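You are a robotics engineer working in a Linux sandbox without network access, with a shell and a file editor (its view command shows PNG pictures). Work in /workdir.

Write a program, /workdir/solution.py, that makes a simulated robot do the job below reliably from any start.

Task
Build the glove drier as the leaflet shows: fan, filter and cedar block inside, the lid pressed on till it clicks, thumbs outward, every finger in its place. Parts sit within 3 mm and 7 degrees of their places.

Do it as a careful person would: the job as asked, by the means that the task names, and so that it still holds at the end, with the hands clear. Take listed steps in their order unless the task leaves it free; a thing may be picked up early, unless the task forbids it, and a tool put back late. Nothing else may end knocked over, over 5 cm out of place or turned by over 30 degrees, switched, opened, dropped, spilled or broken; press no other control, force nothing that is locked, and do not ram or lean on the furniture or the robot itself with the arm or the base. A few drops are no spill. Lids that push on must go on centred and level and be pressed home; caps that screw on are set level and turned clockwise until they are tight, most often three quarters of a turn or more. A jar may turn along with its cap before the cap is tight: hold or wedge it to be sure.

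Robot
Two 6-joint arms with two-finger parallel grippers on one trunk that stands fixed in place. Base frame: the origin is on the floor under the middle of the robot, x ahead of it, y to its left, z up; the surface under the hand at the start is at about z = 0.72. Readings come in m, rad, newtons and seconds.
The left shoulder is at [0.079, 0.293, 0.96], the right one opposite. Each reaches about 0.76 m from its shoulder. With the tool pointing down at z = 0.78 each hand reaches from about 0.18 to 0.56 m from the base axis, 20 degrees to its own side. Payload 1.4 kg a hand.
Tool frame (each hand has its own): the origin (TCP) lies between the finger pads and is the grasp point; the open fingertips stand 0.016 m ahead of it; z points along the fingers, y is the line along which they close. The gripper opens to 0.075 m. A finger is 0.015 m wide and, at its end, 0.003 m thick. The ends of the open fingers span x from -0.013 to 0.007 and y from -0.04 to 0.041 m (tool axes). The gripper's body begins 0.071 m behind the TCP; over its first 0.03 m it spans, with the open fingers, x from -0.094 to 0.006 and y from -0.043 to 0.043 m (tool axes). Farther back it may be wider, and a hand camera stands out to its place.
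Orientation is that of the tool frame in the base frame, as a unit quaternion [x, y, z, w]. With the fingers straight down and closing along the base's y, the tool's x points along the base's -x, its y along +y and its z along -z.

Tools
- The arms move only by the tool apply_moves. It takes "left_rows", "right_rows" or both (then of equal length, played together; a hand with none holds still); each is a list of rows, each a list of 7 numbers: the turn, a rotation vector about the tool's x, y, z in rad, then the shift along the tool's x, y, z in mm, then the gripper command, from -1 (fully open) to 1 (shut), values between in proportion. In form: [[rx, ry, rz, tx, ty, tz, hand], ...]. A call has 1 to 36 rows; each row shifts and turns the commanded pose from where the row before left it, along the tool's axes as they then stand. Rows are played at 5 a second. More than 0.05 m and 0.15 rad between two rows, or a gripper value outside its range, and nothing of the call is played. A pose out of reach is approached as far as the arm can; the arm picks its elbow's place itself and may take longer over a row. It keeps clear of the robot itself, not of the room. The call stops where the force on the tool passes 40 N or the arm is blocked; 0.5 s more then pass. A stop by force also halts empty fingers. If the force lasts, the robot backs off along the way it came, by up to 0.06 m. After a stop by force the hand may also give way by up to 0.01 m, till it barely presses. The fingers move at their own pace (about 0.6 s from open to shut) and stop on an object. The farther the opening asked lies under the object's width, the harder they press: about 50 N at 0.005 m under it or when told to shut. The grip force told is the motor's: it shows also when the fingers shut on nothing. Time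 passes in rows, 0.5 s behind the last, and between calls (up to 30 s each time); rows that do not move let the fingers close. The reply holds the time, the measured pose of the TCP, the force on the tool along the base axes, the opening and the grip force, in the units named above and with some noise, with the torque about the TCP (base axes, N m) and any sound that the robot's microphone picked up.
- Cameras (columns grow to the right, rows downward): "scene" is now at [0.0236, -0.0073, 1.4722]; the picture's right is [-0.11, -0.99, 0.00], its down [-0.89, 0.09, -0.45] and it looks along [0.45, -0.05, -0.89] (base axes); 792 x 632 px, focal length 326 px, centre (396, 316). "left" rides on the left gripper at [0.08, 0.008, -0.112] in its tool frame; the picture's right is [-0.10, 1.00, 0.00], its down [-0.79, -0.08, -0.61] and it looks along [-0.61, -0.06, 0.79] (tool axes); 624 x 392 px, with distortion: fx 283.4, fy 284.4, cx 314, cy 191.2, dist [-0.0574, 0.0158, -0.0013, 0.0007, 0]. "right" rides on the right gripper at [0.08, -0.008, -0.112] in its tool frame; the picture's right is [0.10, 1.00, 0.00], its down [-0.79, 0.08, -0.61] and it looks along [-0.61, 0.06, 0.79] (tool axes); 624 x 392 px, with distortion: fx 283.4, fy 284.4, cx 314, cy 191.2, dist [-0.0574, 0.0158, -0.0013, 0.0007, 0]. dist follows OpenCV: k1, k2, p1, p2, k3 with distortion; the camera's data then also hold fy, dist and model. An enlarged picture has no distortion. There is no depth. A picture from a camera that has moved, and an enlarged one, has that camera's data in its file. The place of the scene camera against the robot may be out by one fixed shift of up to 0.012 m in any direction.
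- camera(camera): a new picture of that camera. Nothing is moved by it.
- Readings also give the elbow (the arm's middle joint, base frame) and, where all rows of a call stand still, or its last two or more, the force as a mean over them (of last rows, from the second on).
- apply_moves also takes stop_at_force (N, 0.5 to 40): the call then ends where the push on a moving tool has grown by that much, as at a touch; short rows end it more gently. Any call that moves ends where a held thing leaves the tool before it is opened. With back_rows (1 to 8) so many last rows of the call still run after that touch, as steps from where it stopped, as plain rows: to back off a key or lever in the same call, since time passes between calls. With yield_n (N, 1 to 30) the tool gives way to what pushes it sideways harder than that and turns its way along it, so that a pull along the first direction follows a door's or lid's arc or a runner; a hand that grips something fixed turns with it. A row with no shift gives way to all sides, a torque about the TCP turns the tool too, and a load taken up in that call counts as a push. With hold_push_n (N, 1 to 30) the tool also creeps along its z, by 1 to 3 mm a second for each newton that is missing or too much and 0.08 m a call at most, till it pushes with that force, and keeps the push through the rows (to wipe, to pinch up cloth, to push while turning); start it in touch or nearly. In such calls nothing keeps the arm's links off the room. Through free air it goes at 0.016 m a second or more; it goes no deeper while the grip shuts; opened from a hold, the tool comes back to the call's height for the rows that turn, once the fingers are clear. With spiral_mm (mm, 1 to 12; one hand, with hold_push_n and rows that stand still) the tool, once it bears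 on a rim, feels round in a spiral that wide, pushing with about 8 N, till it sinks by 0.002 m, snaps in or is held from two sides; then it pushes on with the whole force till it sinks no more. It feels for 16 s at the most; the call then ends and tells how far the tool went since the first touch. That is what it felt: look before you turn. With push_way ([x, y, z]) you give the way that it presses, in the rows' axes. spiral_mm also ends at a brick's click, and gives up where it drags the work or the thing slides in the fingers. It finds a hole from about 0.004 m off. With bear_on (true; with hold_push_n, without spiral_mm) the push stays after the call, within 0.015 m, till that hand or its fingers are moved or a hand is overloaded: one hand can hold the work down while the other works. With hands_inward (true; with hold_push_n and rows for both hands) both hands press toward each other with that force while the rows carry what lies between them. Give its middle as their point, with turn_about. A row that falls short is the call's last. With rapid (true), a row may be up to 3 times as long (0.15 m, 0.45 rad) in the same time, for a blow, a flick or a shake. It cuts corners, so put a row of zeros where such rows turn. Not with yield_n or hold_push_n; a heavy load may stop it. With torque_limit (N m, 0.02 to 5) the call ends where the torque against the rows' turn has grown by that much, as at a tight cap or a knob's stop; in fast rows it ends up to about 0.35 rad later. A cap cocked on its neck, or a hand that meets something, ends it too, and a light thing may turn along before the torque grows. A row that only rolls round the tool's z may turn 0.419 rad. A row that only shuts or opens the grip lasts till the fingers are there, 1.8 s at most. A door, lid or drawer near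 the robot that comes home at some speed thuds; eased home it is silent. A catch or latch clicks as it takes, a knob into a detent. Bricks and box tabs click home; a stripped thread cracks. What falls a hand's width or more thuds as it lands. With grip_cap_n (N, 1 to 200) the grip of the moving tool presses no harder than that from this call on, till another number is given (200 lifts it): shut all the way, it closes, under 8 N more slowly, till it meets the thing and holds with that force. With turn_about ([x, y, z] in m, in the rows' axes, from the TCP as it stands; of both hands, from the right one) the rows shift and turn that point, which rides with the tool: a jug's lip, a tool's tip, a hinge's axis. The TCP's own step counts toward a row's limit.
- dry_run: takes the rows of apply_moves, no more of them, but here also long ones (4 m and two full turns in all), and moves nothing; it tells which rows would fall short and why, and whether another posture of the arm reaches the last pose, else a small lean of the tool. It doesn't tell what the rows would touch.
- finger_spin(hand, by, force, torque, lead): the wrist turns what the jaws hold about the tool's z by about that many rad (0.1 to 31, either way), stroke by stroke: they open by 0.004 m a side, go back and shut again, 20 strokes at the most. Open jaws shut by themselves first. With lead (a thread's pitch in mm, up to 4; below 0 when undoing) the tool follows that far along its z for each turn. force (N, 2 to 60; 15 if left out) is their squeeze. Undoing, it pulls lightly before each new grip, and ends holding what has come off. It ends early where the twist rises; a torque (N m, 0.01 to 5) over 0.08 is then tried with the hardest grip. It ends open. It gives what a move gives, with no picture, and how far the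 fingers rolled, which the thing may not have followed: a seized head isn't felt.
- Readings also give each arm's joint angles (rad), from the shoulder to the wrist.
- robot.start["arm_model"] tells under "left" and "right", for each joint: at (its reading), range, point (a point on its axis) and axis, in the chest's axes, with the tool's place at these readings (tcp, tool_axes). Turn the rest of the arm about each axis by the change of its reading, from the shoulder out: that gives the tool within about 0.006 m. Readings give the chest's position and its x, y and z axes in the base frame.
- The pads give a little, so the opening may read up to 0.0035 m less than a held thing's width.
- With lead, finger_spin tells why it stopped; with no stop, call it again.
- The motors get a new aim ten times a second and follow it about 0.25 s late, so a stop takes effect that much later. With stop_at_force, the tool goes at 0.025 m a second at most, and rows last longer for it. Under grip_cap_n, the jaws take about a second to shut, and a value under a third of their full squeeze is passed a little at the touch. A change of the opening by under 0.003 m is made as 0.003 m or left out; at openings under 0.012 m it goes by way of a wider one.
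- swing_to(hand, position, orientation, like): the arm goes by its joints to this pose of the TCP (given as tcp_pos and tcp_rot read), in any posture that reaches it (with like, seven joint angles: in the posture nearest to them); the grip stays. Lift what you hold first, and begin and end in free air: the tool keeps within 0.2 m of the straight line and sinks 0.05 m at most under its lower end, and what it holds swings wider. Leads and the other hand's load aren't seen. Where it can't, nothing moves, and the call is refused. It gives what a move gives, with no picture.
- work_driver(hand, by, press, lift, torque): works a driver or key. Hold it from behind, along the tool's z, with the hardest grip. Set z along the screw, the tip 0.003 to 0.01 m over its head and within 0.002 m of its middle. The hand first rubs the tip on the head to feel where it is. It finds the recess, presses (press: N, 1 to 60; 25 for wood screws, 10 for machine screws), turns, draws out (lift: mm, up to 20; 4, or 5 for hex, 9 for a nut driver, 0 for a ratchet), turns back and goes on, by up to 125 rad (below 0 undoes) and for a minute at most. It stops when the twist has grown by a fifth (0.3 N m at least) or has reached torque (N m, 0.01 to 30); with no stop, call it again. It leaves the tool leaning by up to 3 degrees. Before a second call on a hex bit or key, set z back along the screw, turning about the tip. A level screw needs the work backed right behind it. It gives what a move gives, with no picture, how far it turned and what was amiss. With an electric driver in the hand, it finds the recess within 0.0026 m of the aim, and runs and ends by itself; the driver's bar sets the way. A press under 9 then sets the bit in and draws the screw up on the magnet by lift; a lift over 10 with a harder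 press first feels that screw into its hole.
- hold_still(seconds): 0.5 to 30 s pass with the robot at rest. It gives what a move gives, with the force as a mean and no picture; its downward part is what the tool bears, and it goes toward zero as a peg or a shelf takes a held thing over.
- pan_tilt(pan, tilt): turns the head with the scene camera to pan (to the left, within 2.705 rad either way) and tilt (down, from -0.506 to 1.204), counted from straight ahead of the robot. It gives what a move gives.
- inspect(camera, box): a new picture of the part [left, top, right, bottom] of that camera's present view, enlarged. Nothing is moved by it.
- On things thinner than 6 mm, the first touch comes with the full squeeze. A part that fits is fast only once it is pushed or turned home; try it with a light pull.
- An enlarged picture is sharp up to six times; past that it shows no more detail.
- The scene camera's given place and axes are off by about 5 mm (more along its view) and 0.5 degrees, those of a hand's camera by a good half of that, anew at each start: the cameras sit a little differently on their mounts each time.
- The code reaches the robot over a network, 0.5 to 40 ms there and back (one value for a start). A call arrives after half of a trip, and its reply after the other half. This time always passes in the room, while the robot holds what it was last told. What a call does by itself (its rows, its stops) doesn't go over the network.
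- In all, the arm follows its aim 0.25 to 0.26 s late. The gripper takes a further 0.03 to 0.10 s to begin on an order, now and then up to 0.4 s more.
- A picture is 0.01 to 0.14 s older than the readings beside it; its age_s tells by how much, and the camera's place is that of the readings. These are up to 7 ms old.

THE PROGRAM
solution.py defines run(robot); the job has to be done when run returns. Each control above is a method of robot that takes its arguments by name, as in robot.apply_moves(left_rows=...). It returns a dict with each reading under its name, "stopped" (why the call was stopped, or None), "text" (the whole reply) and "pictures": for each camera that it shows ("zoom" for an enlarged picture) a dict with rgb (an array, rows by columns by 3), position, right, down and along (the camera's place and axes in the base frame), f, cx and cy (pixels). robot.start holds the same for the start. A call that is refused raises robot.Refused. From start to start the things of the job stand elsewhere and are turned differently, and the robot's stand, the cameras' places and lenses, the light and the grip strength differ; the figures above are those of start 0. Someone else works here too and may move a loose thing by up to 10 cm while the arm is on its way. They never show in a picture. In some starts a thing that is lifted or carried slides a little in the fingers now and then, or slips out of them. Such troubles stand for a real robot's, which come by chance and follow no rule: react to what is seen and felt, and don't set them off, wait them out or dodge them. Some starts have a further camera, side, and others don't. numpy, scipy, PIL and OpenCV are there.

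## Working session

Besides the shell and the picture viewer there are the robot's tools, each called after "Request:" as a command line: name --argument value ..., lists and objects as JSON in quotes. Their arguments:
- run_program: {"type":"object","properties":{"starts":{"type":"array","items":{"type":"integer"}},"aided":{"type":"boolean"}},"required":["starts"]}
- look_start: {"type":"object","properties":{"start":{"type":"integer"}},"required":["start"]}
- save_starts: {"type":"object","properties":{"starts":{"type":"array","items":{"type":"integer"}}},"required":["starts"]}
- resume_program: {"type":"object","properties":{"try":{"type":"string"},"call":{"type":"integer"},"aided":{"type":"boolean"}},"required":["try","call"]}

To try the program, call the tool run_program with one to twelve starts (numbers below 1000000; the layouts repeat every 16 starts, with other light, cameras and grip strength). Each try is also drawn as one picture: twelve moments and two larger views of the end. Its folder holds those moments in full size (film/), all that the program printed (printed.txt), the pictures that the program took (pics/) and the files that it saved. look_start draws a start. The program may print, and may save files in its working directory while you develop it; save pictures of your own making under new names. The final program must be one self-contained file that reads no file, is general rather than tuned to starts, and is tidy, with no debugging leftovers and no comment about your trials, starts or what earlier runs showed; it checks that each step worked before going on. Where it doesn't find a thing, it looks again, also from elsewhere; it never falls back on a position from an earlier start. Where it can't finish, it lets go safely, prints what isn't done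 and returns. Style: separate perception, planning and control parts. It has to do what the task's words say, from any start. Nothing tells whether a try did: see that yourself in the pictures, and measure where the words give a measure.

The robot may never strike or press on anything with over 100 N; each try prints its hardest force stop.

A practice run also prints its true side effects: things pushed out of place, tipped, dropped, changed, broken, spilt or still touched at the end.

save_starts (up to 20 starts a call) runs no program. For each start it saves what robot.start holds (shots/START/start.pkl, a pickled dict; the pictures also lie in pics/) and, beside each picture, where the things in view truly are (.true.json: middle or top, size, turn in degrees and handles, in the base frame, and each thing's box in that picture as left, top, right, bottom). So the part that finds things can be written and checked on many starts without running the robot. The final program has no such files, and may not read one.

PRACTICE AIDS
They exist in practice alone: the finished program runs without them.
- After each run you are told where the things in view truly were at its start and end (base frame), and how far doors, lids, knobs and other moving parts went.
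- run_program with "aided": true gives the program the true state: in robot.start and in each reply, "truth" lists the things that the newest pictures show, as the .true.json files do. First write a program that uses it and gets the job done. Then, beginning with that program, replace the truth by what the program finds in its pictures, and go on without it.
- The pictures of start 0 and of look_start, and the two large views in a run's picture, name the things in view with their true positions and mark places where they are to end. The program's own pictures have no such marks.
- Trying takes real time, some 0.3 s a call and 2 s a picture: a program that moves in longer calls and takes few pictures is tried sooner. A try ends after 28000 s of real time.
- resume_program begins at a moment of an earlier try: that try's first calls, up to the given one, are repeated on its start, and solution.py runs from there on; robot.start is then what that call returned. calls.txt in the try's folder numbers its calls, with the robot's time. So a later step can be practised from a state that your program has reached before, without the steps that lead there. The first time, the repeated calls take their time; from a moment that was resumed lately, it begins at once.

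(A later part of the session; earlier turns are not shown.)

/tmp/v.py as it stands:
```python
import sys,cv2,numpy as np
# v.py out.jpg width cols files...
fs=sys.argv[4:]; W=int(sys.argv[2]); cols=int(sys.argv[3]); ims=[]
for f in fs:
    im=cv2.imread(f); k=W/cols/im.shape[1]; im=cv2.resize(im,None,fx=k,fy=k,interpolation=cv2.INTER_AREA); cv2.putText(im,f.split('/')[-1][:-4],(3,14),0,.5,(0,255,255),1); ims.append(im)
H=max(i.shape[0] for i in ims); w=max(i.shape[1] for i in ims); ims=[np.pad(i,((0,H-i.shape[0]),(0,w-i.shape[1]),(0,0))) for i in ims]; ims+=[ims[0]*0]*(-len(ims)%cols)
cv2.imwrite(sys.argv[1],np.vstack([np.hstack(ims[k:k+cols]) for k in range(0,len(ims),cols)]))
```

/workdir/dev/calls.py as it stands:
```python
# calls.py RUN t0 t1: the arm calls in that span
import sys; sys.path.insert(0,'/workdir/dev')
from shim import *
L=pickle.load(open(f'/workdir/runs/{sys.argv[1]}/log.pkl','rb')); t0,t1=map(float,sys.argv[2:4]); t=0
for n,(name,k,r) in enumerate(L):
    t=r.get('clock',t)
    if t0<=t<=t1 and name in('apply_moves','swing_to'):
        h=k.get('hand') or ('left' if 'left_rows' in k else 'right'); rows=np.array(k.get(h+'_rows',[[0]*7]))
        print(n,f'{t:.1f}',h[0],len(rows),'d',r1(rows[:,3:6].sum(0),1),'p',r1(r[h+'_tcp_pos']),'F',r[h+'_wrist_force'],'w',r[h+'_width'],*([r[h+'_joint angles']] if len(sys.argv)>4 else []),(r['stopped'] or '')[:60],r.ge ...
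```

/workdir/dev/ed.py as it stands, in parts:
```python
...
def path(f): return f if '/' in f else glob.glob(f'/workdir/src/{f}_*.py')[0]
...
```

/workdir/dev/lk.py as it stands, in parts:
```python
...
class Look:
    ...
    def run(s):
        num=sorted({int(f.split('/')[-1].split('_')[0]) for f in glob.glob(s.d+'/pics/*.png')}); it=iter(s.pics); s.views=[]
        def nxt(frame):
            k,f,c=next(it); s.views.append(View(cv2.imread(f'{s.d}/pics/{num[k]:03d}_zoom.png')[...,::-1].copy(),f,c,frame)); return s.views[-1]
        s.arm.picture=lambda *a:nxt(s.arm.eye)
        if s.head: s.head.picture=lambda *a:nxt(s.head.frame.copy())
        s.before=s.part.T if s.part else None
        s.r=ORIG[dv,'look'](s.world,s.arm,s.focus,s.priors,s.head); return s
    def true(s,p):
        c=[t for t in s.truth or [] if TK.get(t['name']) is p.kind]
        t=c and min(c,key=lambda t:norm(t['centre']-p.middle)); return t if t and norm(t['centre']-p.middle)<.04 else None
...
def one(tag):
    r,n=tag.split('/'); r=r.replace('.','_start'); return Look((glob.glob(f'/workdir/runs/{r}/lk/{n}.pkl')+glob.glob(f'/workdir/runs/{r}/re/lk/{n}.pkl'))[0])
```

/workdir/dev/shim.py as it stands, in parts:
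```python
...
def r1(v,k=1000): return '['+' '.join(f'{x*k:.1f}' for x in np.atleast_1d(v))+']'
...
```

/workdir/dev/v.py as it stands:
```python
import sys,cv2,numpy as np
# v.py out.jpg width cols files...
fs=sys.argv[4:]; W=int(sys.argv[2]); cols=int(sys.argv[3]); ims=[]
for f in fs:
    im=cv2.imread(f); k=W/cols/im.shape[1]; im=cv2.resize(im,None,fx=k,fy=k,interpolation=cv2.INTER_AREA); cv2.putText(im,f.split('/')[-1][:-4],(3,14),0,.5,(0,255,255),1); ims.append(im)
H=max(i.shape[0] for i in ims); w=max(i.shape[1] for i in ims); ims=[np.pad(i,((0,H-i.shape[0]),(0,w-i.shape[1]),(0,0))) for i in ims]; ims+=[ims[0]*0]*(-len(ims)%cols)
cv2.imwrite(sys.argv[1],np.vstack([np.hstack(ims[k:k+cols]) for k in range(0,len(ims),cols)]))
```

```bash
cd /workdir/dev && python calls.py 032_start71 1488 1498 | tail -6; echo; python calls.py 032_start71 1235 1245 | tail -6; echo;  python calls.py 032_start71 155 166 | tail -6; echo; python calls.py 032_start69 172 184 | tail -9; cd ..; python dev/v.py /tmp/a.jpg 1500 1 runs/032_start71/ov/147.jpg runs/032_start71/ov/148.jpg runs/032_start71/ov/171.jpg; sed -n '/^class Kind/,/^def leaflet/p' src/b_models.py
```

```text
1309 1489.3 l 7 d [11.1 10.6 -40.1] p [388.1 489.4 764.7] F [0.9, -0.5, -2.2] w 0.005  
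1352 1496.3 l 28 d [-330.0 -241.9 -44.6] p [388.9 489.4 765.4] F [1.2, -0.3, -1.8] w 0.0 stopped in row 1 (left hand): the held thing left the tool;  
1353 1497.1 l 1 d [0.0 0.0 0.0] p [387.6 488.9 765.0] F [0.6, -0.3, -0.6] w 0.0  
1354 1498.0 l 2 d [0.0 0.0 0.0] p [387.7 488.9 765.0] F [-1.0, -0.9, 0.5] w 0.0  

1168 1235.7 l 1 d [0.0 0.0 0.0] p [460.3 282.5 746.9] F [-0.3, -0.3, 0.1] w 0.0151  
1169 1237.7 l 7 d [-17.6 -4.5 -33.3] p [461.6 282.6 772.6] F [-0.9, -0.1, -2.3] w 0.0151  
1173 1242.9 l 36 d [-217.2 -24.7 -335.3] p [460.7 279.5 970.3] F [-1.7, 0.8, -0.8] w 0.0 stopped in row 9 (left hand): the held thing left the tool;  
1174 1243.7 l 1 d [0.0 0.0 0.0] p [460.2 280.3 970.0] F [0.3, 0.3, 0.0] w 0.0  
1175 1244.6 l 2 d [0.0 0.0 0.0] p [460.2 280.3 970.0] F [0.3, 0.2, -0.9] w 0.0  

86 156.9 l 7 d [-27.3 3.2 -37.6] p [589.1 30.4 777.9] F [-0.3, 0.7, -1.8] w 0.014  
90 163.9 l 24 d [341.6 41.4 -125.1] p [389.1 382.3 780.2] F [-0.5, -0.6, 0.6] w 0.0 stopped in row 24 (left hand): the held thing left the tool; 
91 164.6 l 1 d [0.0 0.0 0.0] p [389.4 382.0 780.5] F [-0.3, 0.1, -0.1] w 0.0  
92 165.6 l 2 d [0.0 0.0 0.0] p [389.4 382.0 780.5] F [0.7, -0.6, -0.2] w 0.0  

123 173.1 r 7 d [-4.1 -1.6 -33.4] p [318.0 -207.3 787.7] F [0.1, 0.0, -1.6] w 0.0292  
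127 179.2 r 18 d [-51.9 61.2 21.2] p [396.2 -169.9 784.1] F [0.0, -0.2, 2.6] w 0.0172 stopped in row 18 (right hand): the held thing left the tool 
128 180.0 r 1 d [0.0 0.0 0.0] p [396.0 -169.6 784.2] F [0.2, 0.5, 0.3] w 0.0172  
129 180.9 r 2 d [0.0 0.0 0.0] p [396.0 -169.6 784.2] F [0.8, 0.2, 0.2] w 0.0172  
130 181.7 r 1 d [0.0 0.0 0.0] p [396.0 -169.6 784.2] F [-0.5, -0.6, 0.2] w 0.0172  
131 183.6 r 7 d [-3.6 5.9 -37.5] p [397.2 -170.4 811.6] F [0.5, 0.6, -1.5] w 0.0172  
class Kind:
    """A sort of part.

    `order` turns about its z leave it as it was. It can rest with any of `ups` pointing upward.
    Its `makeshifts` are further grasps for when it is lying down or hard to get at.
    Over the last `sinks` mm it is guided into its seat, where it is pushed with the first of the `forces` that will do.
    """

    def __init__(self, name, shape, hue, order, ups, grasps=(), makeshifts=(), sinks=0, forces=(5, 10), squeeze=200):
        self.name, self.shape, self.hue, self.ups = name, shape, hue, ups
        self.grasps, self.all_grasps = grasps, [*grasps, *makeshifts]
        self.sinks, self.forces, self.push, self.squeeze = sinks * MM, forces, forces[0], squeeze
        self.round, self.large = order > 4, shape.reach > .1
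        self.symmetries = np.array([turn(Z, 2 * np.pi * k / order) for k in range(order)])

    def off_rest(self, up):
        """The angle between a direction in the part's axes and the nearest that is upward when it rests."""
        if self.round:
            up = np.array([norm(up[:2]), 0, up[2]])
        return min(angle_between(up, sign * rest) for rest in self.ups for sign in (1, -1))

    def resting(self, up, yaw, place):
        """The pose with `up` upward, in which the part's middle is over `place` and it rests at that height."""
        R = rot(Z * yaw) @ aligning(up, Z)
        low = (self.shape.corners @ R.T)[:, 2].min()
        return pose(R, np.r_[place[:2] - (R @ self.shape.centre)[:2], place[2] - low])


def tube_kind(name, radius, height, hue, colour):
    grasps = [grasp for depth, cost in ((radius + 10, 0), (radius + 5, .4))
              for grasp in grasps_across(Y, 2 * radius, [(0, 0, height - depth)], np.arange(0, 91, 7.5), cost)]
    lying = grasps_across(Y, 2 * radius, [(0, 0, height - radius - 9)], leans(60), .5, -X, radius - 2)
    lying += grasps_across(Y, 2 * radius, [(0, 0, height / 2), (0, 0, 12)], leans(60, 15), 1.5, -X, radius - 2)
    return Kind(name, tube_shape(radius, height, colour), hue, 24, [Z, X], grasps, lying, 17, (0, 2, 6))


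BASE = Kind("base", base_shape(), "white", 1, [Z])
CEDAR = Kind("cedar block", Shape([Solid(box(15, 25, (0, 24)), (180, 88, 55), 1.2)]), "rust", 2, [Z, X, Y],
             grasps_across(X, 30, [(0, 0, 20)], leans(67.5)) + grasps_across(Y, 50, [(0, 0, 25.5)], leans(67.5), .3),
             grasps_across(X, 30, [(0, 0, 24)], leans(60), 2, bite=10) + grasps_across(Y, 50, [(0, 0, 24)], leans(60), 2, bite=9)
             + grasps_on_corners(X, 30, 12 * Z, [(0, 25, 12), (0, 25, -12)], 3, 15)
             + grasps_on_corners(Y, 50, 12 * Z, [(15, 0, 12), (15, 0, -12)], 3, 15)
             + grasps_on_corners(Z, 24, 12 * Z, [(15, 25, 0), (15, -25, 0)], 3, 15),
             8)
FILTER = Kind("filter", filter_shape(), "blue", 2, [Z, Y, X],
              grasps_across(Y, 8, [(0, 0, 26)], leans(60)),
              grasps_across(Y, 8, [(22, 0, 30), (40, 0, 30)], leans(60), 4, bite=14)
              + grasps_across(Y, 8, [(50, 0, 15)], leans(45, 15), 4, -X, 20)
              + grasps_across(Z, 30, [(x, 0, 15) for x in (-30, 0, 30)], leans(52.5), 2, -Y, 2.8),
              38)
FAN = Kind("fan", fan_shape(), "black", 24, [Z, X],
           grasps_across(Y, 56, [(0, 0, 20)], np.arange(0, 68, 7.5)),
           grasps_across(Y, 56, [(0, 0, 24)], np.arange(0, 61, 5), 1.5, bite=10)
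           + grasps_across(Y, 56, [(0, 0, 12)], leans(30, 15), 2, -X, 7)
           + grasps_across(Z, 24, [(28, 0, 12)], leans(45, 15), 2, -X, 14),
           22, squeeze=25)
LID = Kind("lid", lid_shape(), "white", 2, [Z],
           [grasp for k in range(12) for grasp in grasps_across(rot(Z * k * 15 * DEG) @ Y, 28, [(0, 0, 22.5)], leans(30))],
           (), 6, (30,))
WRIST_TUBE = Kind("wrist tube", wrist_shape(), "black", 2, [Z, X, Y],
                  grasps_across(X, 30, [(0, 0, 32)], leans(67.5)) + grasps_across(Y, 44, [(0, 0, 32)], leans(67.5), .1),
                  grasps_across(X, 18, [(0, 0, 58)], leans(60), 2, bite=13)
                  + grasps_across(Y, 30, [(0, 0, 58)], leans(60), 2, bite=13)
                  + grasps_across(Y, 44, [(0, 0, 26)], leans(60, 15), 1, -X, 7)
                  + grasps_across(X, 30, [(0, 0, 26)], leans(60, 15), 1, -Y, 5),
                  18, (8, 16, 27))
PALM = Kind("palm", palm_shape(), "white", 1, [Z, X, -X],
            grasps_across(X, 28, [(0, 0, 53)], leans(67.5)),
            grasps_across(X, 28, [(0, -30, 61), (0, 30, 61)], leans(60), 3, bite=20)
            + grasps_across(Y, 32.8, [(0, 0, 78)], leans(45), 2, bite=13)
            + [grasp for up in (X, -X)
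               for grasp in grasps_across(Y, 32.8, [(0, 0, 71)], leans(60), 2, -up, 8)
               + grasps_across(Y, 32.8, [(0, 0, 75)], leans(45, 5), 4, -up, 4.5)
               + grasps_across(Z, 61, [30.5 * Z + 14 * up], leans(45), 3, -up, 10.5)],
            18, (8, 16, 27))
THUMB = tube_kind("thumb", 9, 48, "rust", (235, 120, 40))
LITTLE = tube_kind("little finger", 7.5, 50, "yellow", (232, 200, 50))
MEDIUM = tube_kind("medium finger", 8, 64, "teal", (35, 160, 160))
LONG = tube_kind("long finger", 8, 75, "purple", (125, 70, 175))


class Part(Frame):
    def __init__(self, kind, T):
        super().__init__(T, None, kind.shape, kind.name)
        self.kind = kind
        self.doubtful = False

    def keep_spin(self, before):
        """Take back a round part's turn about its own axis since it stood at `before`: no picture tells it."""
        if self.kind.round:
            self.local = pose(aligning(before[:3, 2], self.local[:3, 2]) @ before[:3, :3], self.local[:3, 3])


class Seat:
    """A place in the drier for one part of a kind, given in the axes of the part that holds it."""

    def __init__(self, name, kind, holder=None, at=(0, 0, 0), yaw=0):
        self.name, self.kind, self.holder = name, kind, holder
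        self.local = pose(rot(Z * yaw), np.array(at) * MM)
        self.part, self.presses, self.clicked = None, 0, False

    @property
    def T(self):
        return (self.holder.part or self.holder).T @ self.local

    @property
    def base(self):
        return self.holder.base if self.holder else self.part

    def symmetry_of(self, part):
        """The turn of the seat that brings it nearest to how a part stands."""
        return max(self.kind.symmetries, key=lambda S: np.trace(inv(self.T @ S) @ part.T))

    def misfit(self, part):
        """How far a part is beside the seat, how far above it, and by what angle it is off."""
        D = inv(self.T @ self.symmetry_of(part)) @ part.T
        return norm(D[:2, 3]), D[2, 3], angle_between(D[:3, 2], Z) if self.kind.round else norm(rotvec(D[:3, :3]))

    def guides(self, part):
        """Whether a part is far enough in to need no more than a push."""
        aside, gap, angle = self.misfit(part)
        return part.kind is self.kind and aside < 2.5 * MM and angle < 5 * DEG and -3 * MM < gap < self.kind.sinks * .6


def leaflet_steps():
```

View /tmp/a.jpg

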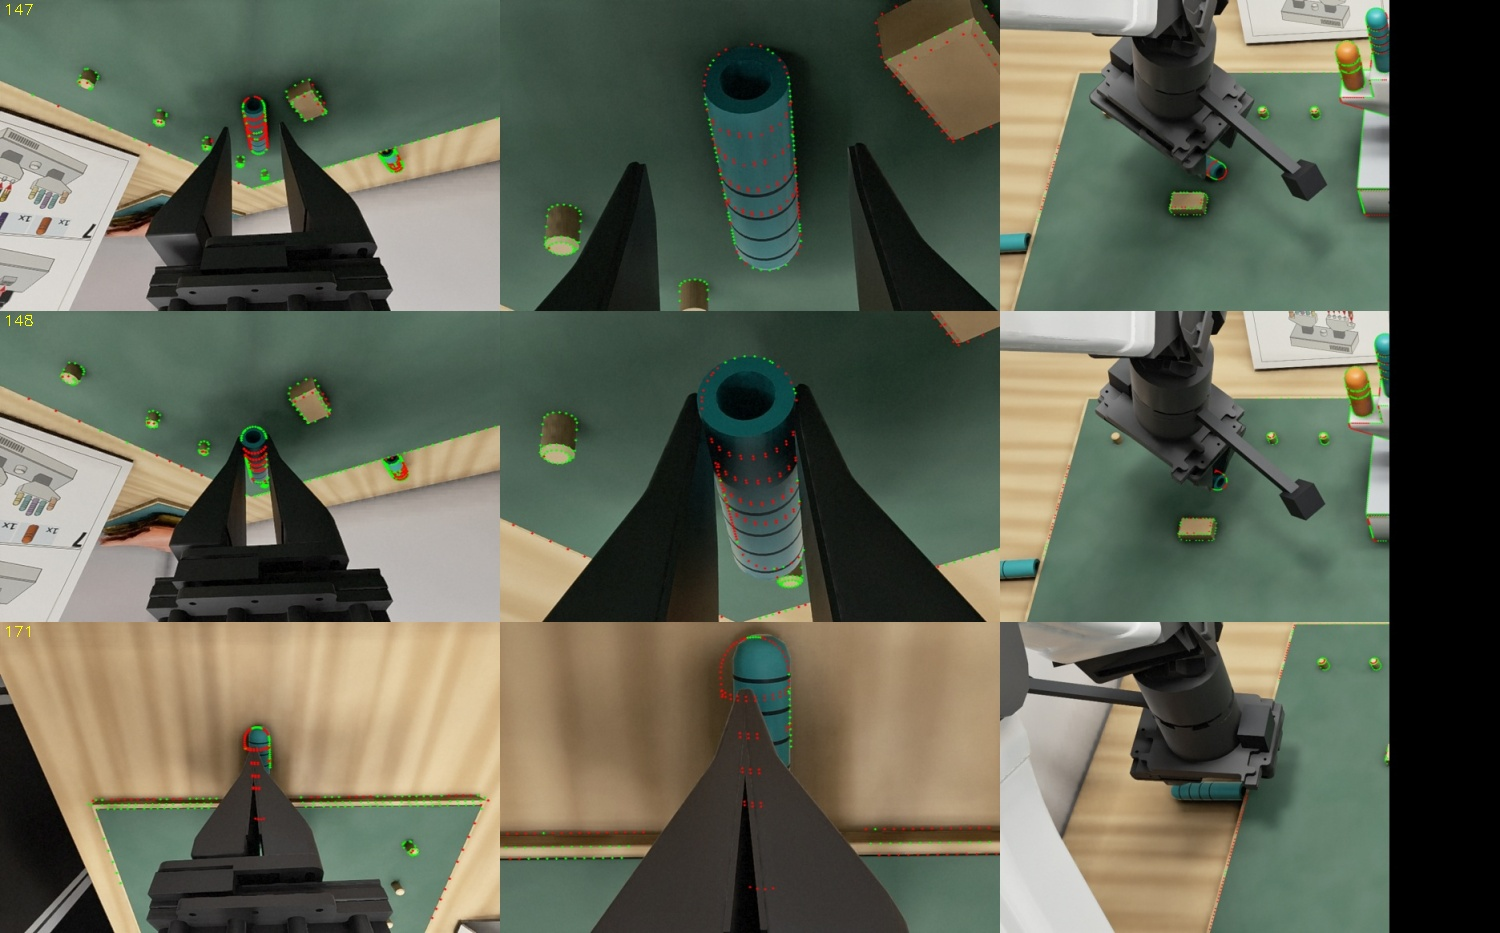

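```bash
cd /workdir && python dev/calls.py 032_start74 955 968 | tail -5; ls runs/032_start74/ov | sed -n '/^125/,+6p'; python dev/v.py /tmp/a.jpg 1500 2 runs/032_start74/ov/126c.jpg runs/032_start74/ov/128c.jpg; python - <<'E'
import cv2,glob
f=sorted(glob.glob('/workdir/runs/032_start74/film/*'))
print(f[-3:])
E
```

```text
1054 957.0 l 1 d [0.0 0.0 0.0] p [309.0 362.1 753.9] F [-2.8, -0.3, 2.2] w 0.0318  
1055 959.0 l 7 d [25.7 -0.3 -33.4] p [310.2 361.6 775.6] F [2.3, 0.6, -3.1] w 0.0318  
1059 966.0 l 27 d [92.2 -550.0 -300.7] p [417.8 -121.0 989.8] F [-0.8, -0.1, 0.6] w 0.0 stopped in row 24 (left hand): the held thing left the tool; thud
1060 966.7 l 1 d [0.0 0.0 0.0] p [418.0 -121.5 990.7] F [-0.2, -0.3, -0.3] w 0.0  
1061 967.7 l 2 d [0.0 0.0 0.0] p [418.0 -121.5 990.7] F [0.6, 0.2, -0.3] w 0.0  
125.jpg
126.jpg
126c.jpg
127.jpg
127c.jpg
128.jpg
128c.jpg
['/workdir/runs/032_start74/film/09_1881s.png', '/workdir/runs/032_start74/film/10_2317s.png', '/workdir/runs/032_start74/film/11_2803s.png']
```

```bash
cd /workdir && python dev/v.py /tmp/a.jpg 1500 3 runs/032_start74/ov/126c.jpg runs/032_start74/ov/125s.jpg runs/032_start74/film/11_2803s.png; ls runs/032_start74/ov | grep s.jpg | tail -12 | tr '\n' ' '
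```

```text
089s.jpg 094s.jpg 101s.jpg 108s.jpg 115s.jpg 117s.jpg 122s.jpg 167s.jpg 212s.jpg 254s.jpg 304s.jpg 341s.jpg [ WARN:0@0.014] global loadsave.cpp:275 findDecoder imread_('runs/032_start74/ov/125s.jpg'): can't open/read file: check file path/integrity
Traceback (most recent call last):
  File "/workdir/dev/v.py", line 5, in <module>
    im=cv2.imread(f); k=W/cols/im.shape[1]; im=cv2.resize(im,None,fx=k,fy=k,interpolation=cv2.INTER_AREA); cv2.putText(im,f.split('/')[-1][:-4],(3,14),0,.5,(0,255,255),1); ims.append(im)
                               ^^^^^^^^
AttributeError: 'NoneType' object has no attribute 'shape'
```

View /tmp/a.jpg

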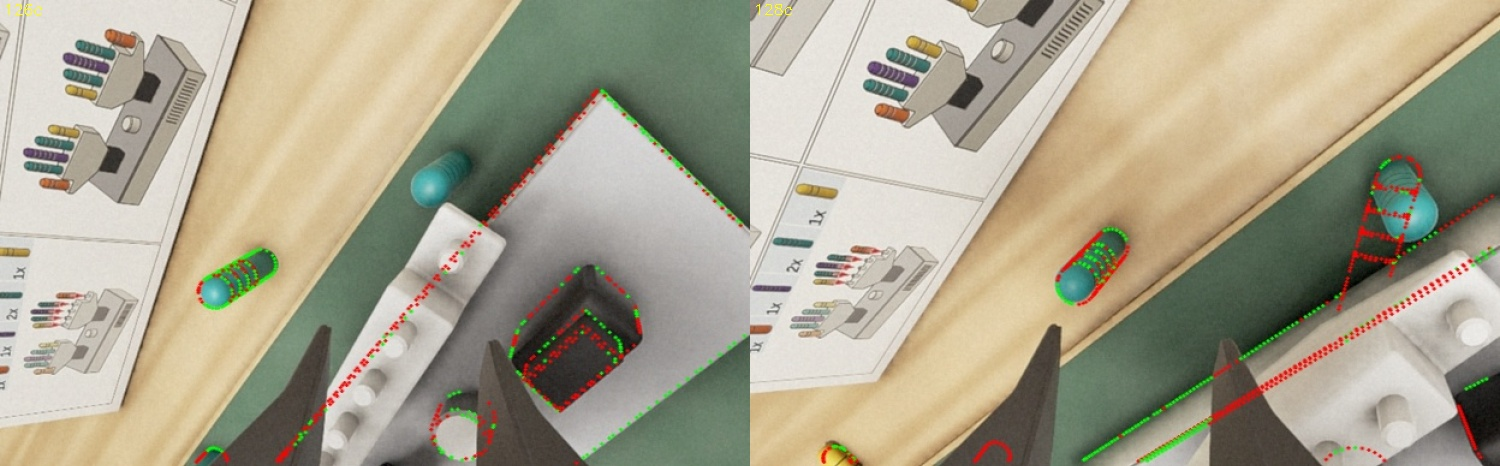

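```bash
cd /workdir && python dev/v.py /tmp/a.jpg 1500 1 runs/032_start67/ov/119.jpg runs/032_start67/ov/120.jpg runs/032_start67/ov/122.jpg; sed -n '/^def wrist_shape/,/^def palm/p' src/b_models.py; cat src/d_fitting.py
```

```text
def wrist_shape():
    return Shape([Solid(box(15, 22, (0, 40.2)), BLACK, 4.7), Solid(spigot(9, 15, 40.2, 58), (66, 66, 68))])


def palm_shape():
# ======================================================================================
# Perception: fitting the models to the edges in pictures
# ======================================================================================

class View:
    """A picture without distortion and the frame of the camera that took it.

    Blur makes white seem to reach into black by `bleed` pixels.
    """

    bleed = .8

    def __init__(self, image, f, centre, frame):
        self.image, self.f, self.centre, self.frame = image, f, np.array(centre, float), frame
        self.size = np.array(image.shape[1::-1])
        self._blurred = {}

    @staticmethod
    def mount(picture):
        """The camera's pose as the robot reports it."""
        axes = np.array([picture["right"], picture["down"], picture["along"]], float).T
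        return pose(Rotation.from_matrix(axes).as_matrix(), picture["position"])

    @classmethod
    def of(cls, picture, frame):
        return cls(picture["rgb"], picture["f"], (picture["cx"] - .5, picture["cy"] - .5), frame)

    def project(self, points):
        local = carry(inv(self.frame.T), points)
        return self.f * local[..., :2] / np.maximum(local[..., 2:], 1e-3) + self.centre

    def rays(self, pixels):
        flat = (np.asarray(pixels, float) - self.centre) / self.f
        return unit(np.concatenate([flat, np.ones(flat.shape[:-1] + (1,))], -1)) @ self.frame.T[:3, :3].T

    def at_height(self, pixels, z):
        ways, origin = self.rays(pixels), self.frame.T[:3, 3]
        return origin + ways * (z - origin[2]) / ways[..., 2:]

    def shows(self, pixels, margin=3):
        return ((pixels > margin) & (pixels < self.size - 1 - margin)).all(-1)

    def box_round(self, points, margin, most_zoom):
        """A part of the picture, of the same proportions, that holds the points."""
        pixels = np.clip(self.project(points), 0, self.size)
        low, high = pixels.min(0) - margin, pixels.max(0) + margin
        size = np.round(self.size * np.clip(((high - low) / self.size).max(), 1 / most_zoom, 1))
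        corner = np.round(np.clip((low + high - size) / 2, 0, self.size - size))
        return [*corner, *(corner + size)]

    def shrunk(self, k):
        w, h = self.size // k
        small = cv2.resize(self.image[:h * k, :w * k], (w, h), interpolation=cv2.INTER_AREA)
        view = View(small, self.f / k, (self.centre + .5) / k - .5, self.frame)
        view.bleed = self.bleed / k
        return view

    def cropped(self, points, margin):
        pixels = self.project(points)
        low = np.clip(pixels.min(0) - margin, 0, self.size - 8).astype(int)
        high = np.clip(pixels.max(0) + margin, low + 8, self.size).astype(int)
        return View(self.image[low[1]:high[1], low[0]:high[0]], self.f, self.centre - low, self.frame)

    def paint(self, mask, shape, T, value=1):
        """Fill the silhouette of a shape at a pose into a mask."""
        for solid in shape.bulk:
            local = carry(inv(self.frame.T) @ T, solid.corners)
            if local[:, 2].min() < .02:
                local = cut_at_depth(local, .02)
            if len(local):
                pixels = np.clip(self.f * local[:, :2] / local[:, 2:] + self.centre, -3e4, 3e4)
                outline = cv2.convexHull(pixels.astype(np.float32))
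                cv2.fillConvexPoly(mask, np.round(outline * 8).astype(np.int32), value, cv2.LINE_4, 3)
        return mask

    def colours(self, pixels, blur=.8):
        """Colours at an array (rows, columns, 2) of pixels."""
        if blur not in self._blurred:
            self._blurred[blur] = cv2.GaussianBlur(self.image.astype(np.float32), (0, 0), blur)
        return cv2.remap(self._blurred[blur], pixels.astype(np.float32), None, cv2.INTER_LINEAR,
                         borderMode=cv2.BORDER_REPLICATE)


def cut_at_depth(points, depth):
    """Points whose hull is the part of the given points' hull that lies beyond a depth."""
    far, near = points[points[:, 2] >= depth], points[points[:, 2] < depth]
    share = (far[:, None, 2:] - depth) / (far[:, None, 2:] - near[:, 2:])
    return np.vstack([far, (far[:, None] + share * (near - far[:, None])).reshape(-1, 3)])


def shaded(colours, normals):
    """Light comes from above: faces look the darker the less they face up, and dark ones the more so."""
    side = .42 + .25 * (colours.mean(1, keepdims=True) / 228) ** 2
    return colours * (side + (1 - side) * np.maximum(normals[:, 2:], -.3))


def surest_change(inner, behind):
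    """The step in colour from a body to what is behind it, in the direction that a shadow on the latter spoils least.

    Also tells where a shadow can turn the step round.
    """
    plain, alike = behind - inner, (inner * behind).sum(1) / (behind ** 2).sum(1)
    way, fickle = unit(plain), np.ones(len(inner), bool)
    for deepest in (.6, .35):
        shadowed = behind * np.clip(alike, deepest, 1)[:, None] - inner
        clear = norm(shadowed) > 25
        way[clear], fickle[clear] = unit(shadowed[clear]), False
    return way * (plain * way).sum(1)[:, None], fickle


def cast_rays(origin, ways, scene, own=None, own_solid=None):
    """Distance, expected colour and index of the first body that each ray meets."""
    distance, colour, which = np.full(len(ways), np.inf), np.full((len(ways), 3), 170.), np.full(len(ways), -1)
    for index, body in enumerate(scene):
        T, shape = body.T, body.shape
        to_middle = carry(T, shape.centre) - origin
        near = np.flatnonzero(to_middle @ to_middle - np.maximum(ways @ to_middle, 0) ** 2 < shape.reach ** 2)
        if len(near):
            skip = np.full(len(near), -1) if own is None else np.where(own[near] == index, own_solid[near], -1)
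            t, solid, normal = shape.cast((origin - T[:3, 3]) @ T[:3, :3], ways[near] @ T[:3, :3], skip)
            first = t < distance[near]
            distance[near[first]], which[near[first]] = t[first], index
            colour[near[first]] = shaded(shape.colours[solid[first]], normal[first] @ T[:3, :3].T)
    return distance, colour, which


class Outline:
    """The edge points of some bodies that a view should show, with the change of colour across each."""

    def __init__(self, view, bodies, scene, most=260):
        self.view, self.bodies = view, bodies
        scene = list(bodies) + [b for b in scene if b not in bodies]
        origin = view.frame.T[:3, 3]
        parts = [self._edges_of(index, body, origin, 2 * most) for index, body in enumerate(bodies)]
        own, solid, local, world, outward, inner, outer, rim = (np.concatenate(c) for c in zip(*parts))
        aim = world + outward * np.where(rim, .3 * MM, 0)[:, None] - origin
        distance, behind, _ = cast_rays(origin, unit(aim), scene, own, solid)
        change, fickle = surest_change(inner, behind)
        change = np.where(rim[:, None], change, outer - inner)
        keep = np.flatnonzero((distance > norm(aim) - 1.6 * MM) & (norm(change) > 18))
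        keep = np.concatenate([self._thinned(keep[own[keep] == index], most) for index in range(len(bodies))])
        self.own, self.local, self.rim, self.fickle = own[keep], local[keep], rim[keep], (fickle & rim)[keep]
        self.trust = np.where(rim & (distance < norm(aim) + 2 * MM), .25, 1.)[keep]   # shadows blur contact lines
        self.change, self.contrast = unit(change[keep]), norm(change[keep])
        world, outward = world[keep], outward[keep]
        self.normal = unit(view.project(world + outward * .1 * MM) - view.project(world))
        along = unit(view.project(world + np.cross(unit(world - origin), outward) * .1 * MM) - view.project(world))
        self.normal = unit(self.normal - along * (self.normal * along).sum(1)[:, None])
        self.pixels_per_m = view.f / norm(world - origin)

    @staticmethod
    def _thinned(indices, most):
        return indices if len(indices) <= most else indices[np.linspace(0, len(indices) - 1, most).astype(int)]

    def _edges_of(self, index, body, origin, most):
        shape, T = body.shape, body.T
        R = T[:3, :3]
        to_eye = unit((origin - T[:3, 3]) @ R - shape.edge_points)
        facing = np.einsum("nkc,nc->nk", shape.edge_normals, to_eye) * np.where(shape.edge_bare, 1, 0)
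        seen = facing > 1e-6
        sharp = (shape.edge_normals[:, 0] * shape.edge_normals[:, 1]).sum(1) < .8
        plain = shape.edge_radius < 1.6 * MM
        rim = seen[:, 0] != seen[:, 1]
        use = np.flatnonzero(rim | (seen.all(1) & sharp & plain & (facing.min(1) > .12)))
        use = use[self.view.shows(self.view.project(carry(T, shape.edge_points[use])))]
        use = self._thinned(use, 2 * most)
        rim, front = rim[use], facing[use].argmax(1)
        near, far = shape.edge_normals[use, front], shape.edge_normals[use, 1 - front]
        outward = unit(np.cross(shape.edge_ways[use], to_eye[use]))
        outward *= np.sign((outward * (far - near * (near * far).sum(1)[:, None])).sum(1) + 1e-12)[:, None]
        buried = ~shape.edge_bare[use].all(1)
        bulge = np.where(buried[:, None], near, np.where(rim[:, None], outward, unit(near + far)))
        local = shape.edge_points[use] + bulge * shape.edge_radius[use, None]
        colour = shape.colours[shape.edge_solid[use]]
        return (np.full(len(use), index), shape.edge_solid[use], local, carry(T, local), outward @ R.T,
                shaded(colour, near @ R.T), shaded(colour, far @ R.T), rim)

    def __len__(self):
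        return len(self.own)

    def world(self):
        points = np.empty_like(self.local)
        for index, body in enumerate(self.bodies):
            points[self.own == index] = carry(body.T, self.local[self.own == index])
        return points

    def response(self, pixels, span, blur):
        """Strength of the expected colour step at whole-pixel offsets along each normal."""
        offsets = np.arange(-span - 1, span + 2)[None, :, None] * self.normal[:, None]
        along = self.normal[:, None, ::-1] * [1, -1]
        colours = sum(self.view.colours(pixels[:, None] + offsets + along * k, blur) for k in (-1.3, 0, 1.3)) / 3
        level = np.einsum("nkc,nc->nk", colours, self.change)
        steps = (level[:, 2:] - level[:, :-2]) * (.9 + blur) / self.contrast[:, None]
        return np.where(self.fickle[:, None], np.abs(steps), steps)

    def match(self, spread):
        """For each point, where along its normal the likeliest edge lies, and how clear it is."""
        pixels = self.view.project(self.world())
        span = int(np.ceil(2.2 * spread)) + 2
        strength = self.response(pixels, span, .8)
        before, here, after = strength[:, :-2], strength[:, 1:-1], strength[:, 2:]
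        peak = (here >= before) & (here > after) & (here * self.contrast[:, None] > 7) & (here > .1)
        offset = np.arange(1 - span, span) + .5 * (before - after) / np.minimum(before - 2 * here + after, -1e-6)
        merit = np.where(peak, np.minimum(here, .7) * np.exp(-.5 * (offset / spread) ** 2), 0)
        rows, best = np.arange(len(self)), merit.argmax(1)
        found = (merit[rows, best] > 0) & self.view.shows(pixels)
        offset = np.where(found, offset[rows, best], 0)
        before, after = self.view.colours(pixels + (offset + [[-2.5], [2.5]])[..., None] * self.normal).sum(-1)
        offset += self.view.bleed * (after - before) / (after + before + 1)
        clarity = np.where(found, np.minimum(here[rows, best] * self.contrast / 30, 1) * self.trust, 0)
        return (pixels * self.normal).sum(1) + offset, offset, clarity

    def agreement(self, within=1.5):
        """For each body: the share of its points that have an edge close by, and their number."""
        if not len(self):
            return [(0., 0)] * len(self.bodies)
        _, offset, clarity = self.match(within)
        good = (clarity > 0) & (np.abs(offset) < within)
        weight = np.minimum(self.contrast, 70) * self.trust
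        mine = [self.own == index for index in range(len(self.bodies))]
        return [(float((good * weight)[m].sum() / max(weight[m].sum(), 1)), int(m.sum())) for m in mine]

    def support(self):
        """The weight of the points that have an edge near them and that of all, with rare directions counting more."""
        if not len(self):
            return 0., 0.
        _, offset, clarity = self.match(2.5)
        sector = np.round(np.arctan2(*self.normal.T) / (30 * DEG)).astype(int) % 12
        weight = np.minimum(self.contrast, 70) * self.trust
        weight /= np.sqrt(np.bincount(sector, weight)[sector])
        return weight @ ((clarity > 0) * np.exp(-(offset / (1.6 + .35 * MM * self.pixels_per_m)) ** 4)), weight.sum()

    def scores(self, pixels, blur):
        """How well each of many placements (trials, points, 2) of the points lies on edges."""
        step = self.normal * max(blur, 1)
        across = self.view.colours(pixels + step, blur) - self.view.colours(pixels - step, blur)
        strength = np.einsum("tnc,nc->tn", across, self.change) / np.minimum(self.contrast, 110)
        return (np.clip(strength, -.1, .55) * self.view.shows(pixels)).mean(1)


def support(sights):
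    """How much of the traced bodies' outlines is found in the pictures, and how much of them should show."""
    return np.sum([Outline(*sight, 160).support() for sight in sights], 0)


class Prior:
    """Says that a frame is free to be fitted, and how far it may be from where it is now believed to be.

    `place` and `angle` are standard deviations, as one number or one for each of the given `axes`
    (default: the world's), about the point `pivot` of the frame.
    """

    def __init__(self, frame, place, angle, axes=None, pivot=None):
        self.frame = frame
        pivot = (np.zeros(3) if frame.shape is None else frame.shape.centre) if pivot is None else pivot
        self.handle = pose(frame.T[:3, :3].T @ (np.eye(3) if axes is None else axes), pivot)
        self.mean = frame.local @ self.handle
        self.sigma = np.maximum(np.r_[np.broadcast_to(place, 3), np.broadcast_to(angle, 3)], 1e-6)
        self.information = np.diag(self.sigma ** -2)

    @classmethod
    def from_covariance(cls, frame, covariance):
        """For a covariance in the frame's own axes, about its origin."""
        prior = cls(frame, *np.sqrt(np.diag(covariance)).reshape(2, 3), frame.T[:3, :3], np.zeros(3))
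        prior.information = np.linalg.inv(covariance)
        return prior

    def offset(self):
        return twist(self.mean, self.frame.local @ self.handle)

    def step(self, x):
        self.frame.local = rigid(twisted(self.frame.local @ self.handle, x) @ inv(self.handle))


def edge_jacobian(outline, world, priors):
    """How each edge point moves along its normal, in pixels, as the free frames move."""
    camera = outline.view.frame.T
    local = carry(inv(camera), world)
    pull = np.c_[outline.normal, -(outline.normal * local[:, :2]).sum(1) / local[:, 2]]
    pull = (pull * outline.view.f / local[:, 2:]) @ camera[:3, :3].T
    J = np.zeros((len(world), 6 * len(priors)))
    for k, prior in enumerate(priors):
        sign = np.array([float(body.hangs_from(prior.frame)) for body in outline.bodies])[outline.own]
        sign = sign - outline.view.frame.hangs_from(prior.frame)
        if sign.any():
            T = prior.frame.T @ prior.handle
            J[:, 6 * k:6 * k + 3] = pull @ T[:3, :3] * sign[:, None]
            J[:, 6 * k + 3:6 * k + 6] = np.cross(world - T[:3, 3], pull) @ T[:3, :3] * sign[:, None]
    return J


def normal_equations(outline, rows, weight):
    """Sums of products of the rows, allowing for each body to look a little swollen or shrunk."""
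    rims = (outline.own == np.arange(len(outline.bodies))[:, None]) * outline.rim * weight
    swell = .3 ** 2 + (.15 * MM * np.median(outline.pixels_per_m)) ** 2
    shared = rims @ rows
    return rows.T @ (rows * weight[:, None]) - shared.T @ (shared / (rims.sum(1) + 1 / swell)[:, None])


def fit(sights, priors, spreads=(6, 3.5, 2, 1.3), most=260):
    """Move the free frames till the models' edges lie on those of the pictures.

    Each sight is (view, bodies to trace, bodies that may hide or back them). Returns the
    covariance of the result, in the priors' coordinates.
    """
    count = 6 * len(priors)
    H = np.eye(count)
    for level, spread in enumerate(spreads):
        if level % 2 == 0 or level == len(spreads) - 1:
            outlines = [o for o in (Outline(*sight, most) for sight in sights) if len(o)]
        for _ in range(2):
            matches = [outline.match(spread) for outline in outlines]
            for _ in range(2):
                H, g = np.zeros((count, count)), np.zeros(count)
                for k, prior in enumerate(priors):
                    H[6 * k:6 * k + 6, 6 * k:6 * k + 6] = prior.information
                    g[6 * k:6 * k + 6] = -prior.information @ prior.offset()
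                for outline, (goal, _, clarity) in zip(outlines, matches):
                    world = outline.world()
                    miss = goal - (outline.view.project(world) * outline.normal).sum(1)
                    crowd = np.maximum(np.bincount(outline.own)[outline.own] / 40, 1)
                    variance = (.35 + .12 * spread) ** 2 + (.1 * MM * outline.pixels_per_m) ** 2
                    weight = clarity / (1 + (miss / (.6 * spread)) ** 2) ** 2 / crowd / variance
                    equations = normal_equations(outline, np.c_[edge_jacobian(outline, world, priors), miss], weight)
                    H += equations[:-1, :-1]
                    g += equations[:-1, -1]
                x = np.linalg.solve(H, g)
                for k, prior in enumerate(priors):
                    prior.step(x[6 * k:6 * k + 6])
    return np.linalg.inv(H)


def search(sights, prior, trials, blur=2.):
    """Try many offsets (rows of six, in the prior's coordinates) of one frame and keep the best."""
    score, points = np.zeros(len(trials)), 0
    T = prior.frame.T @ prior.handle
    turns = Rotation.from_rotvec(trials[:, 3:]).as_matrix()
    for view, bodies, scene in sights:
        outline = Outline(view, bodies, scene, max(300 // len(bodies), 40))
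        if not len(outline):
            continue
        local = carry(inv(T), outline.world())
        points += len(outline)
        for first in range(0, len(trials), 1000):
            some = slice(first, first + 1000)
            if view.frame.hangs_from(prior.frame):
                tried = (local - trials[some, None, :3]) @ turns[some]
            else:
                tried = local @ turns[some].transpose(0, 2, 1) + trials[some, None, :3]
            score[some] += outline.scores(view.project(carry(T, tried)), blur) * len(outline)
    score = score / max(points, 1) - .002 * ((trials / prior.sigma) ** 2).sum(1)
    prior.step(trials[score.argmax()])
    return score.max()


def grid(*ranges):
    """All combinations of six offsets, each given as 0 or as (reach, step)."""
    axes = [np.arange(-round(r[0] / r[1]), round(r[0] / r[1]) + 1) * r[1] if r else [0.] for r in ranges]
    return np.stack(np.meshgrid(*axes), -1).reshape(-1, 6)
```

View /tmp/a.jpg

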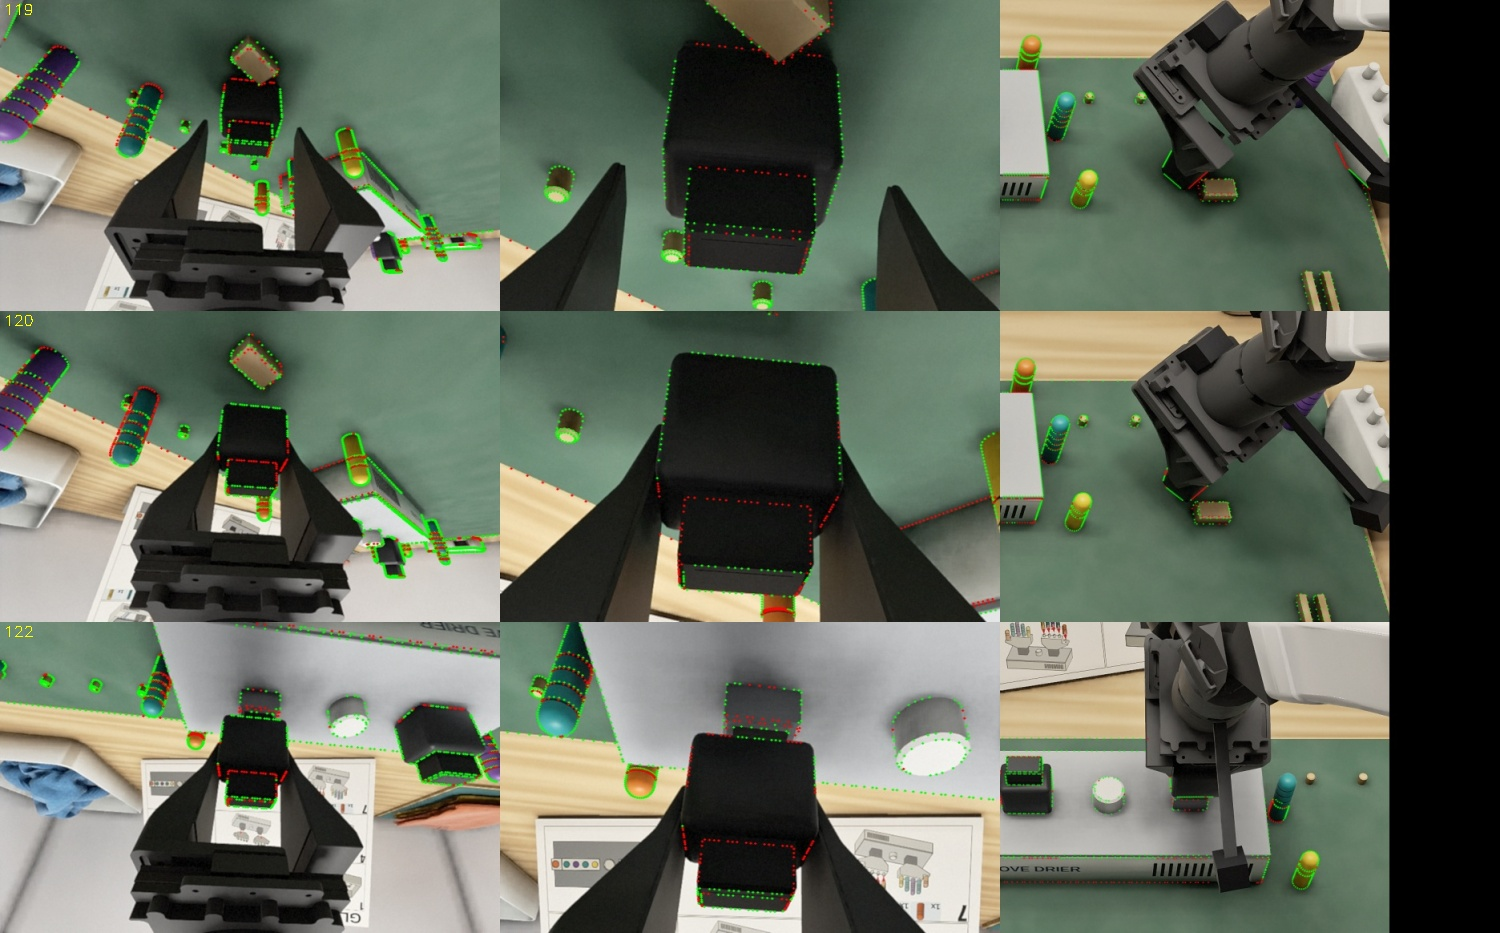

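```bash
cd /workdir && grep -n "wrist tube" runs/032_start67/log.txt | head -12 | cut -c1-170; cd dev; cat > /tmp/a.py <<'E'
import sys; sys.path.insert(0,'/workdir/dev')
from lk import *
for n in (118,119,120,121,122):
    l=one(f'032.67/{n}'); b=l.part.T; l.run(); print(n,r1(b[:3,2],1/DEG),r1(l.part.T[:3,2],1/DEG),r1(l.part.middle),l.true(l.part)['tilt'],l.r[l.part])
E
python /tmp/a.py; python le.py '032_start6[57]' wrist 2>&1 | tail -12; cat le.py
```

```text
22:  closer [443.6 -293.7 758.7] wrist tube -> wrist tube 0.74 [444.0 -295.1 758.9] tilt 2 e-t[-6.0 -17.1 0.9] y-50.0 t0
160:== left wrist tube t=869 wrist tube@[362.2 185.4 758.0] left z[0.0 -0.3 -1.0] y[1.0 0.0 0.0]  cpu 1
172:== right wrist tube t=920 wrist tube@[444.0 -295.1 758.9] right z[0.4 0.0 -0.9] y[0.0 1.0 0.0]  cpu 1
184:!! t=968 right wrist tube: the right wrist tube doesn't sit right
188:  closer [465.7 -88.4 818.0] wrist tube ->
214:!! t=1060 right wrist tube: it can't be found
242:!! t=1147 right wrist tube: it can't be found
270:!! t=1234 right wrist tube: it can't be found
298:!! t=1322 right wrist tube: it can't be found
326:!! t=1409 right wrist tube: it can't be found
354:!! t=1496 right wrist tube: it can't be found
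382:!! t=1583 right wrist tube: it can't be found
118 [-0.1 -2.0 57.3] [3.2 2.4 57.2] [443.5 -295.2 758.1] 0 (np.float64(0.7736943040500833), np.float64(320.0))
119 [3.2 2.4 57.2] [0.5 0.2 57.3] [444.0 -295.0 757.3] 0 (np.float64(0.8768497539455451), np.float64(320.0))
120 [0.9 0.5 57.3] [5.0 3.9 56.9] [444.2 -293.4 779.7] 1 (np.float64(0.8174477597450608), np.float64(320.0))
121 [0.0 0.4 57.3] [0.1 0.1 57.3] [466.0 -89.9 839.1] 6 (np.float64(0.6831870623810243), np.float64(320.0))
122 [0.4 0.4 57.3] [0.5 0.4 57.3] [464.5 -91.1 838.8] 6 (np.float64(0.7474648759750556), np.float64(320.0))
The above exception was the direct cause of the following exception:

Traceback (most recent call last):
  File "/workdir/dev/le.py", line 13, in <module>
    t=time.time(); R=[r for r in Pool(2).map(job,fs,8) if r]
                                 ~~~~~~~~~~~^^^^^^^^^^
NameError: name 'wrist' is not defined
# error statistics of looks: le.py pattern [filter-expr] [-v]
import sys,os; os.environ['OMP_NUM_THREADS']='1'; sys.path.insert(0,'/workdir/dev')
from lk import *
from multiprocessing import Pool
cv2.setNumThreads(1)
if os.environ.get('X'): exec(os.environ['X'])
def job(f):
    l=Look(f)
    if l.part is None or not eval(sys.argv[2] if len(sys.argv)>2 else 'True'): return None
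    l.run(); e=l.err()
    return e and (l.tag,'tube' if l.part.kind.round and l.part.kind is not FAN else l.part.name[:5],'held' if l.held else 'check' if 'check' in l.c1 else 'loose',e[0]*1e3,e[1],l.r[l.part][0])
fs=sorted(sum([glob.glob(f'/workdir/runs/{p}/lk/*.pkl')+glob.glob(f'/workdir/runs/{p}/re/lk/*.pkl') for p in sys.argv[1].split(',')],[]))
t=time.time(); R=[r for r in Pool(2).map(job,fs,8) if r]
for key in sorted({r[1:3] for r in R},key=lambda k:k[::-1]):
    S=[r for r in R if r[1:3]==key]; e=np.array([r[3] for r in S]); a=np.abs([r[4] for r in S]); sh=np.array([r[5] for r in S])
    print(f'{key[1]:5s} {key[0]:5s} n{len(S):3d} xy {np.median(norm(e[:,:2])):.2f}/{np.percentile(norm(e[:,:2]),90):.1f} z {np.median(e[:,2]):+.1f}/{np.percentile(abs(e[:,2]),90):.1f} tilt {np.median(a):.1f}/{np.percentile(a,90):.1f} share {np.median(sh):.2f}/{np.percentile(sh,10):.2f}',*[f'{r[0][4:]}:{norm(r[3]):.0f}/{r[4]:.0f}' for r in S if norm(r[3])>3.5 or abs(r[4])>4][:7])
print('all xy %.3f z %.3f tilt %.3f'%tuple(np.mean([[min(norm(r[3][:2]),3),min(abs(r[3][2]),3),min(abs(r[4]),3)] for r in R],0)),f'{time.time()-t:.0f}s')
```

```bash
cd /workdir/dev; python le.py '032_start*,031_start*' 'l.part.kind in (WRIST_TUBE,PALM,CEDAR,FAN,FILTER)' 2>&1 | tail -22
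```

```text
check cedar n 10 xy 0.39/0.8 z -0.3/0.9 tilt 0.4/0.9 share 0.93/0.87
check fan   n  9 xy 0.43/0.6 z -0.1/0.7 tilt 0.6/0.9 share 0.80/0.77
check filte n 19 xy 0.73/1.2 z +0.1/1.6 tilt 2.0/4.3 share 0.85/0.78 54/056:1/4 54/057:1/5 67/096:2/-180
check palm  n 15 xy 0.93/1.4 z -0.7/0.9 tilt 0.4/0.5 share 0.80/0.72
check wrist n 19 xy 0.68/1.3 z -0.7/2.7 tilt 0.2/0.4 share 0.90/0.72 67/125:8/0 67/126:9/1
held  cedar n 86 xy 0.88/1.3 z -0.3/1.4 tilt 0.8/2.0 share 0.73/0.57 64/024:4/1
held  fan   n 42 xy 0.71/1.5 z -0.6/1.3 tilt 1.2/1.9 share 0.81/0.69 67/099:4/1
held  filte n228 xy 1.18/2.2 z -0.8/2.1 tilt 0.5/177.8 share 0.86/0.72 54/033:8/4 54/034:11/1 54/035:11/0 54/036:10/-0 54/050:4/1 54/062:4/0 54/091:11/1
held  palm  n 76 xy 1.17/1.7 z -0.5/1.2 tilt 0.6/1.0 share 0.71/0.64
held  wrist n 81 xy 1.04/1.9 z -0.4/1.2 tilt 0.4/1.0 share 0.80/0.73 67/120:2/5 67/121:3/-6 67/122:4/-5 67/123:4/-6 67/124:3/-4
loose cedar n 44 xy 0.70/1.9 z -0.2/0.8 tilt 0.4/0.8 share 0.93/0.84
loose fan   n 32 xy 1.01/1.7 z +0.1/0.4 tilt 0.2/0.3 share 0.90/0.79 67/097:4/0 67/098:4/0
loose filte n 51 xy 1.86/4.5 z -0.1/0.8 tilt 0.2/8.4 share 0.87/0.75 54/031:1/5 54/032:1/7 54/037:11/0 54/048:4/8 54/049:5/1 54/090:2/4 54/095:11/0
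loose palm  n 55 xy 1.27/2.0 z -0.2/0.9 tilt 0.3/0.6 share 0.86/0.71
loose wrist n 47 xy 1.22/2.3 z -0.1/0.5 tilt 0.2/0.7 share 0.76/0.62 69/013:12/0 69/014:8/0
all xy 1.131 z 0.646 tilt 0.737 352s
```

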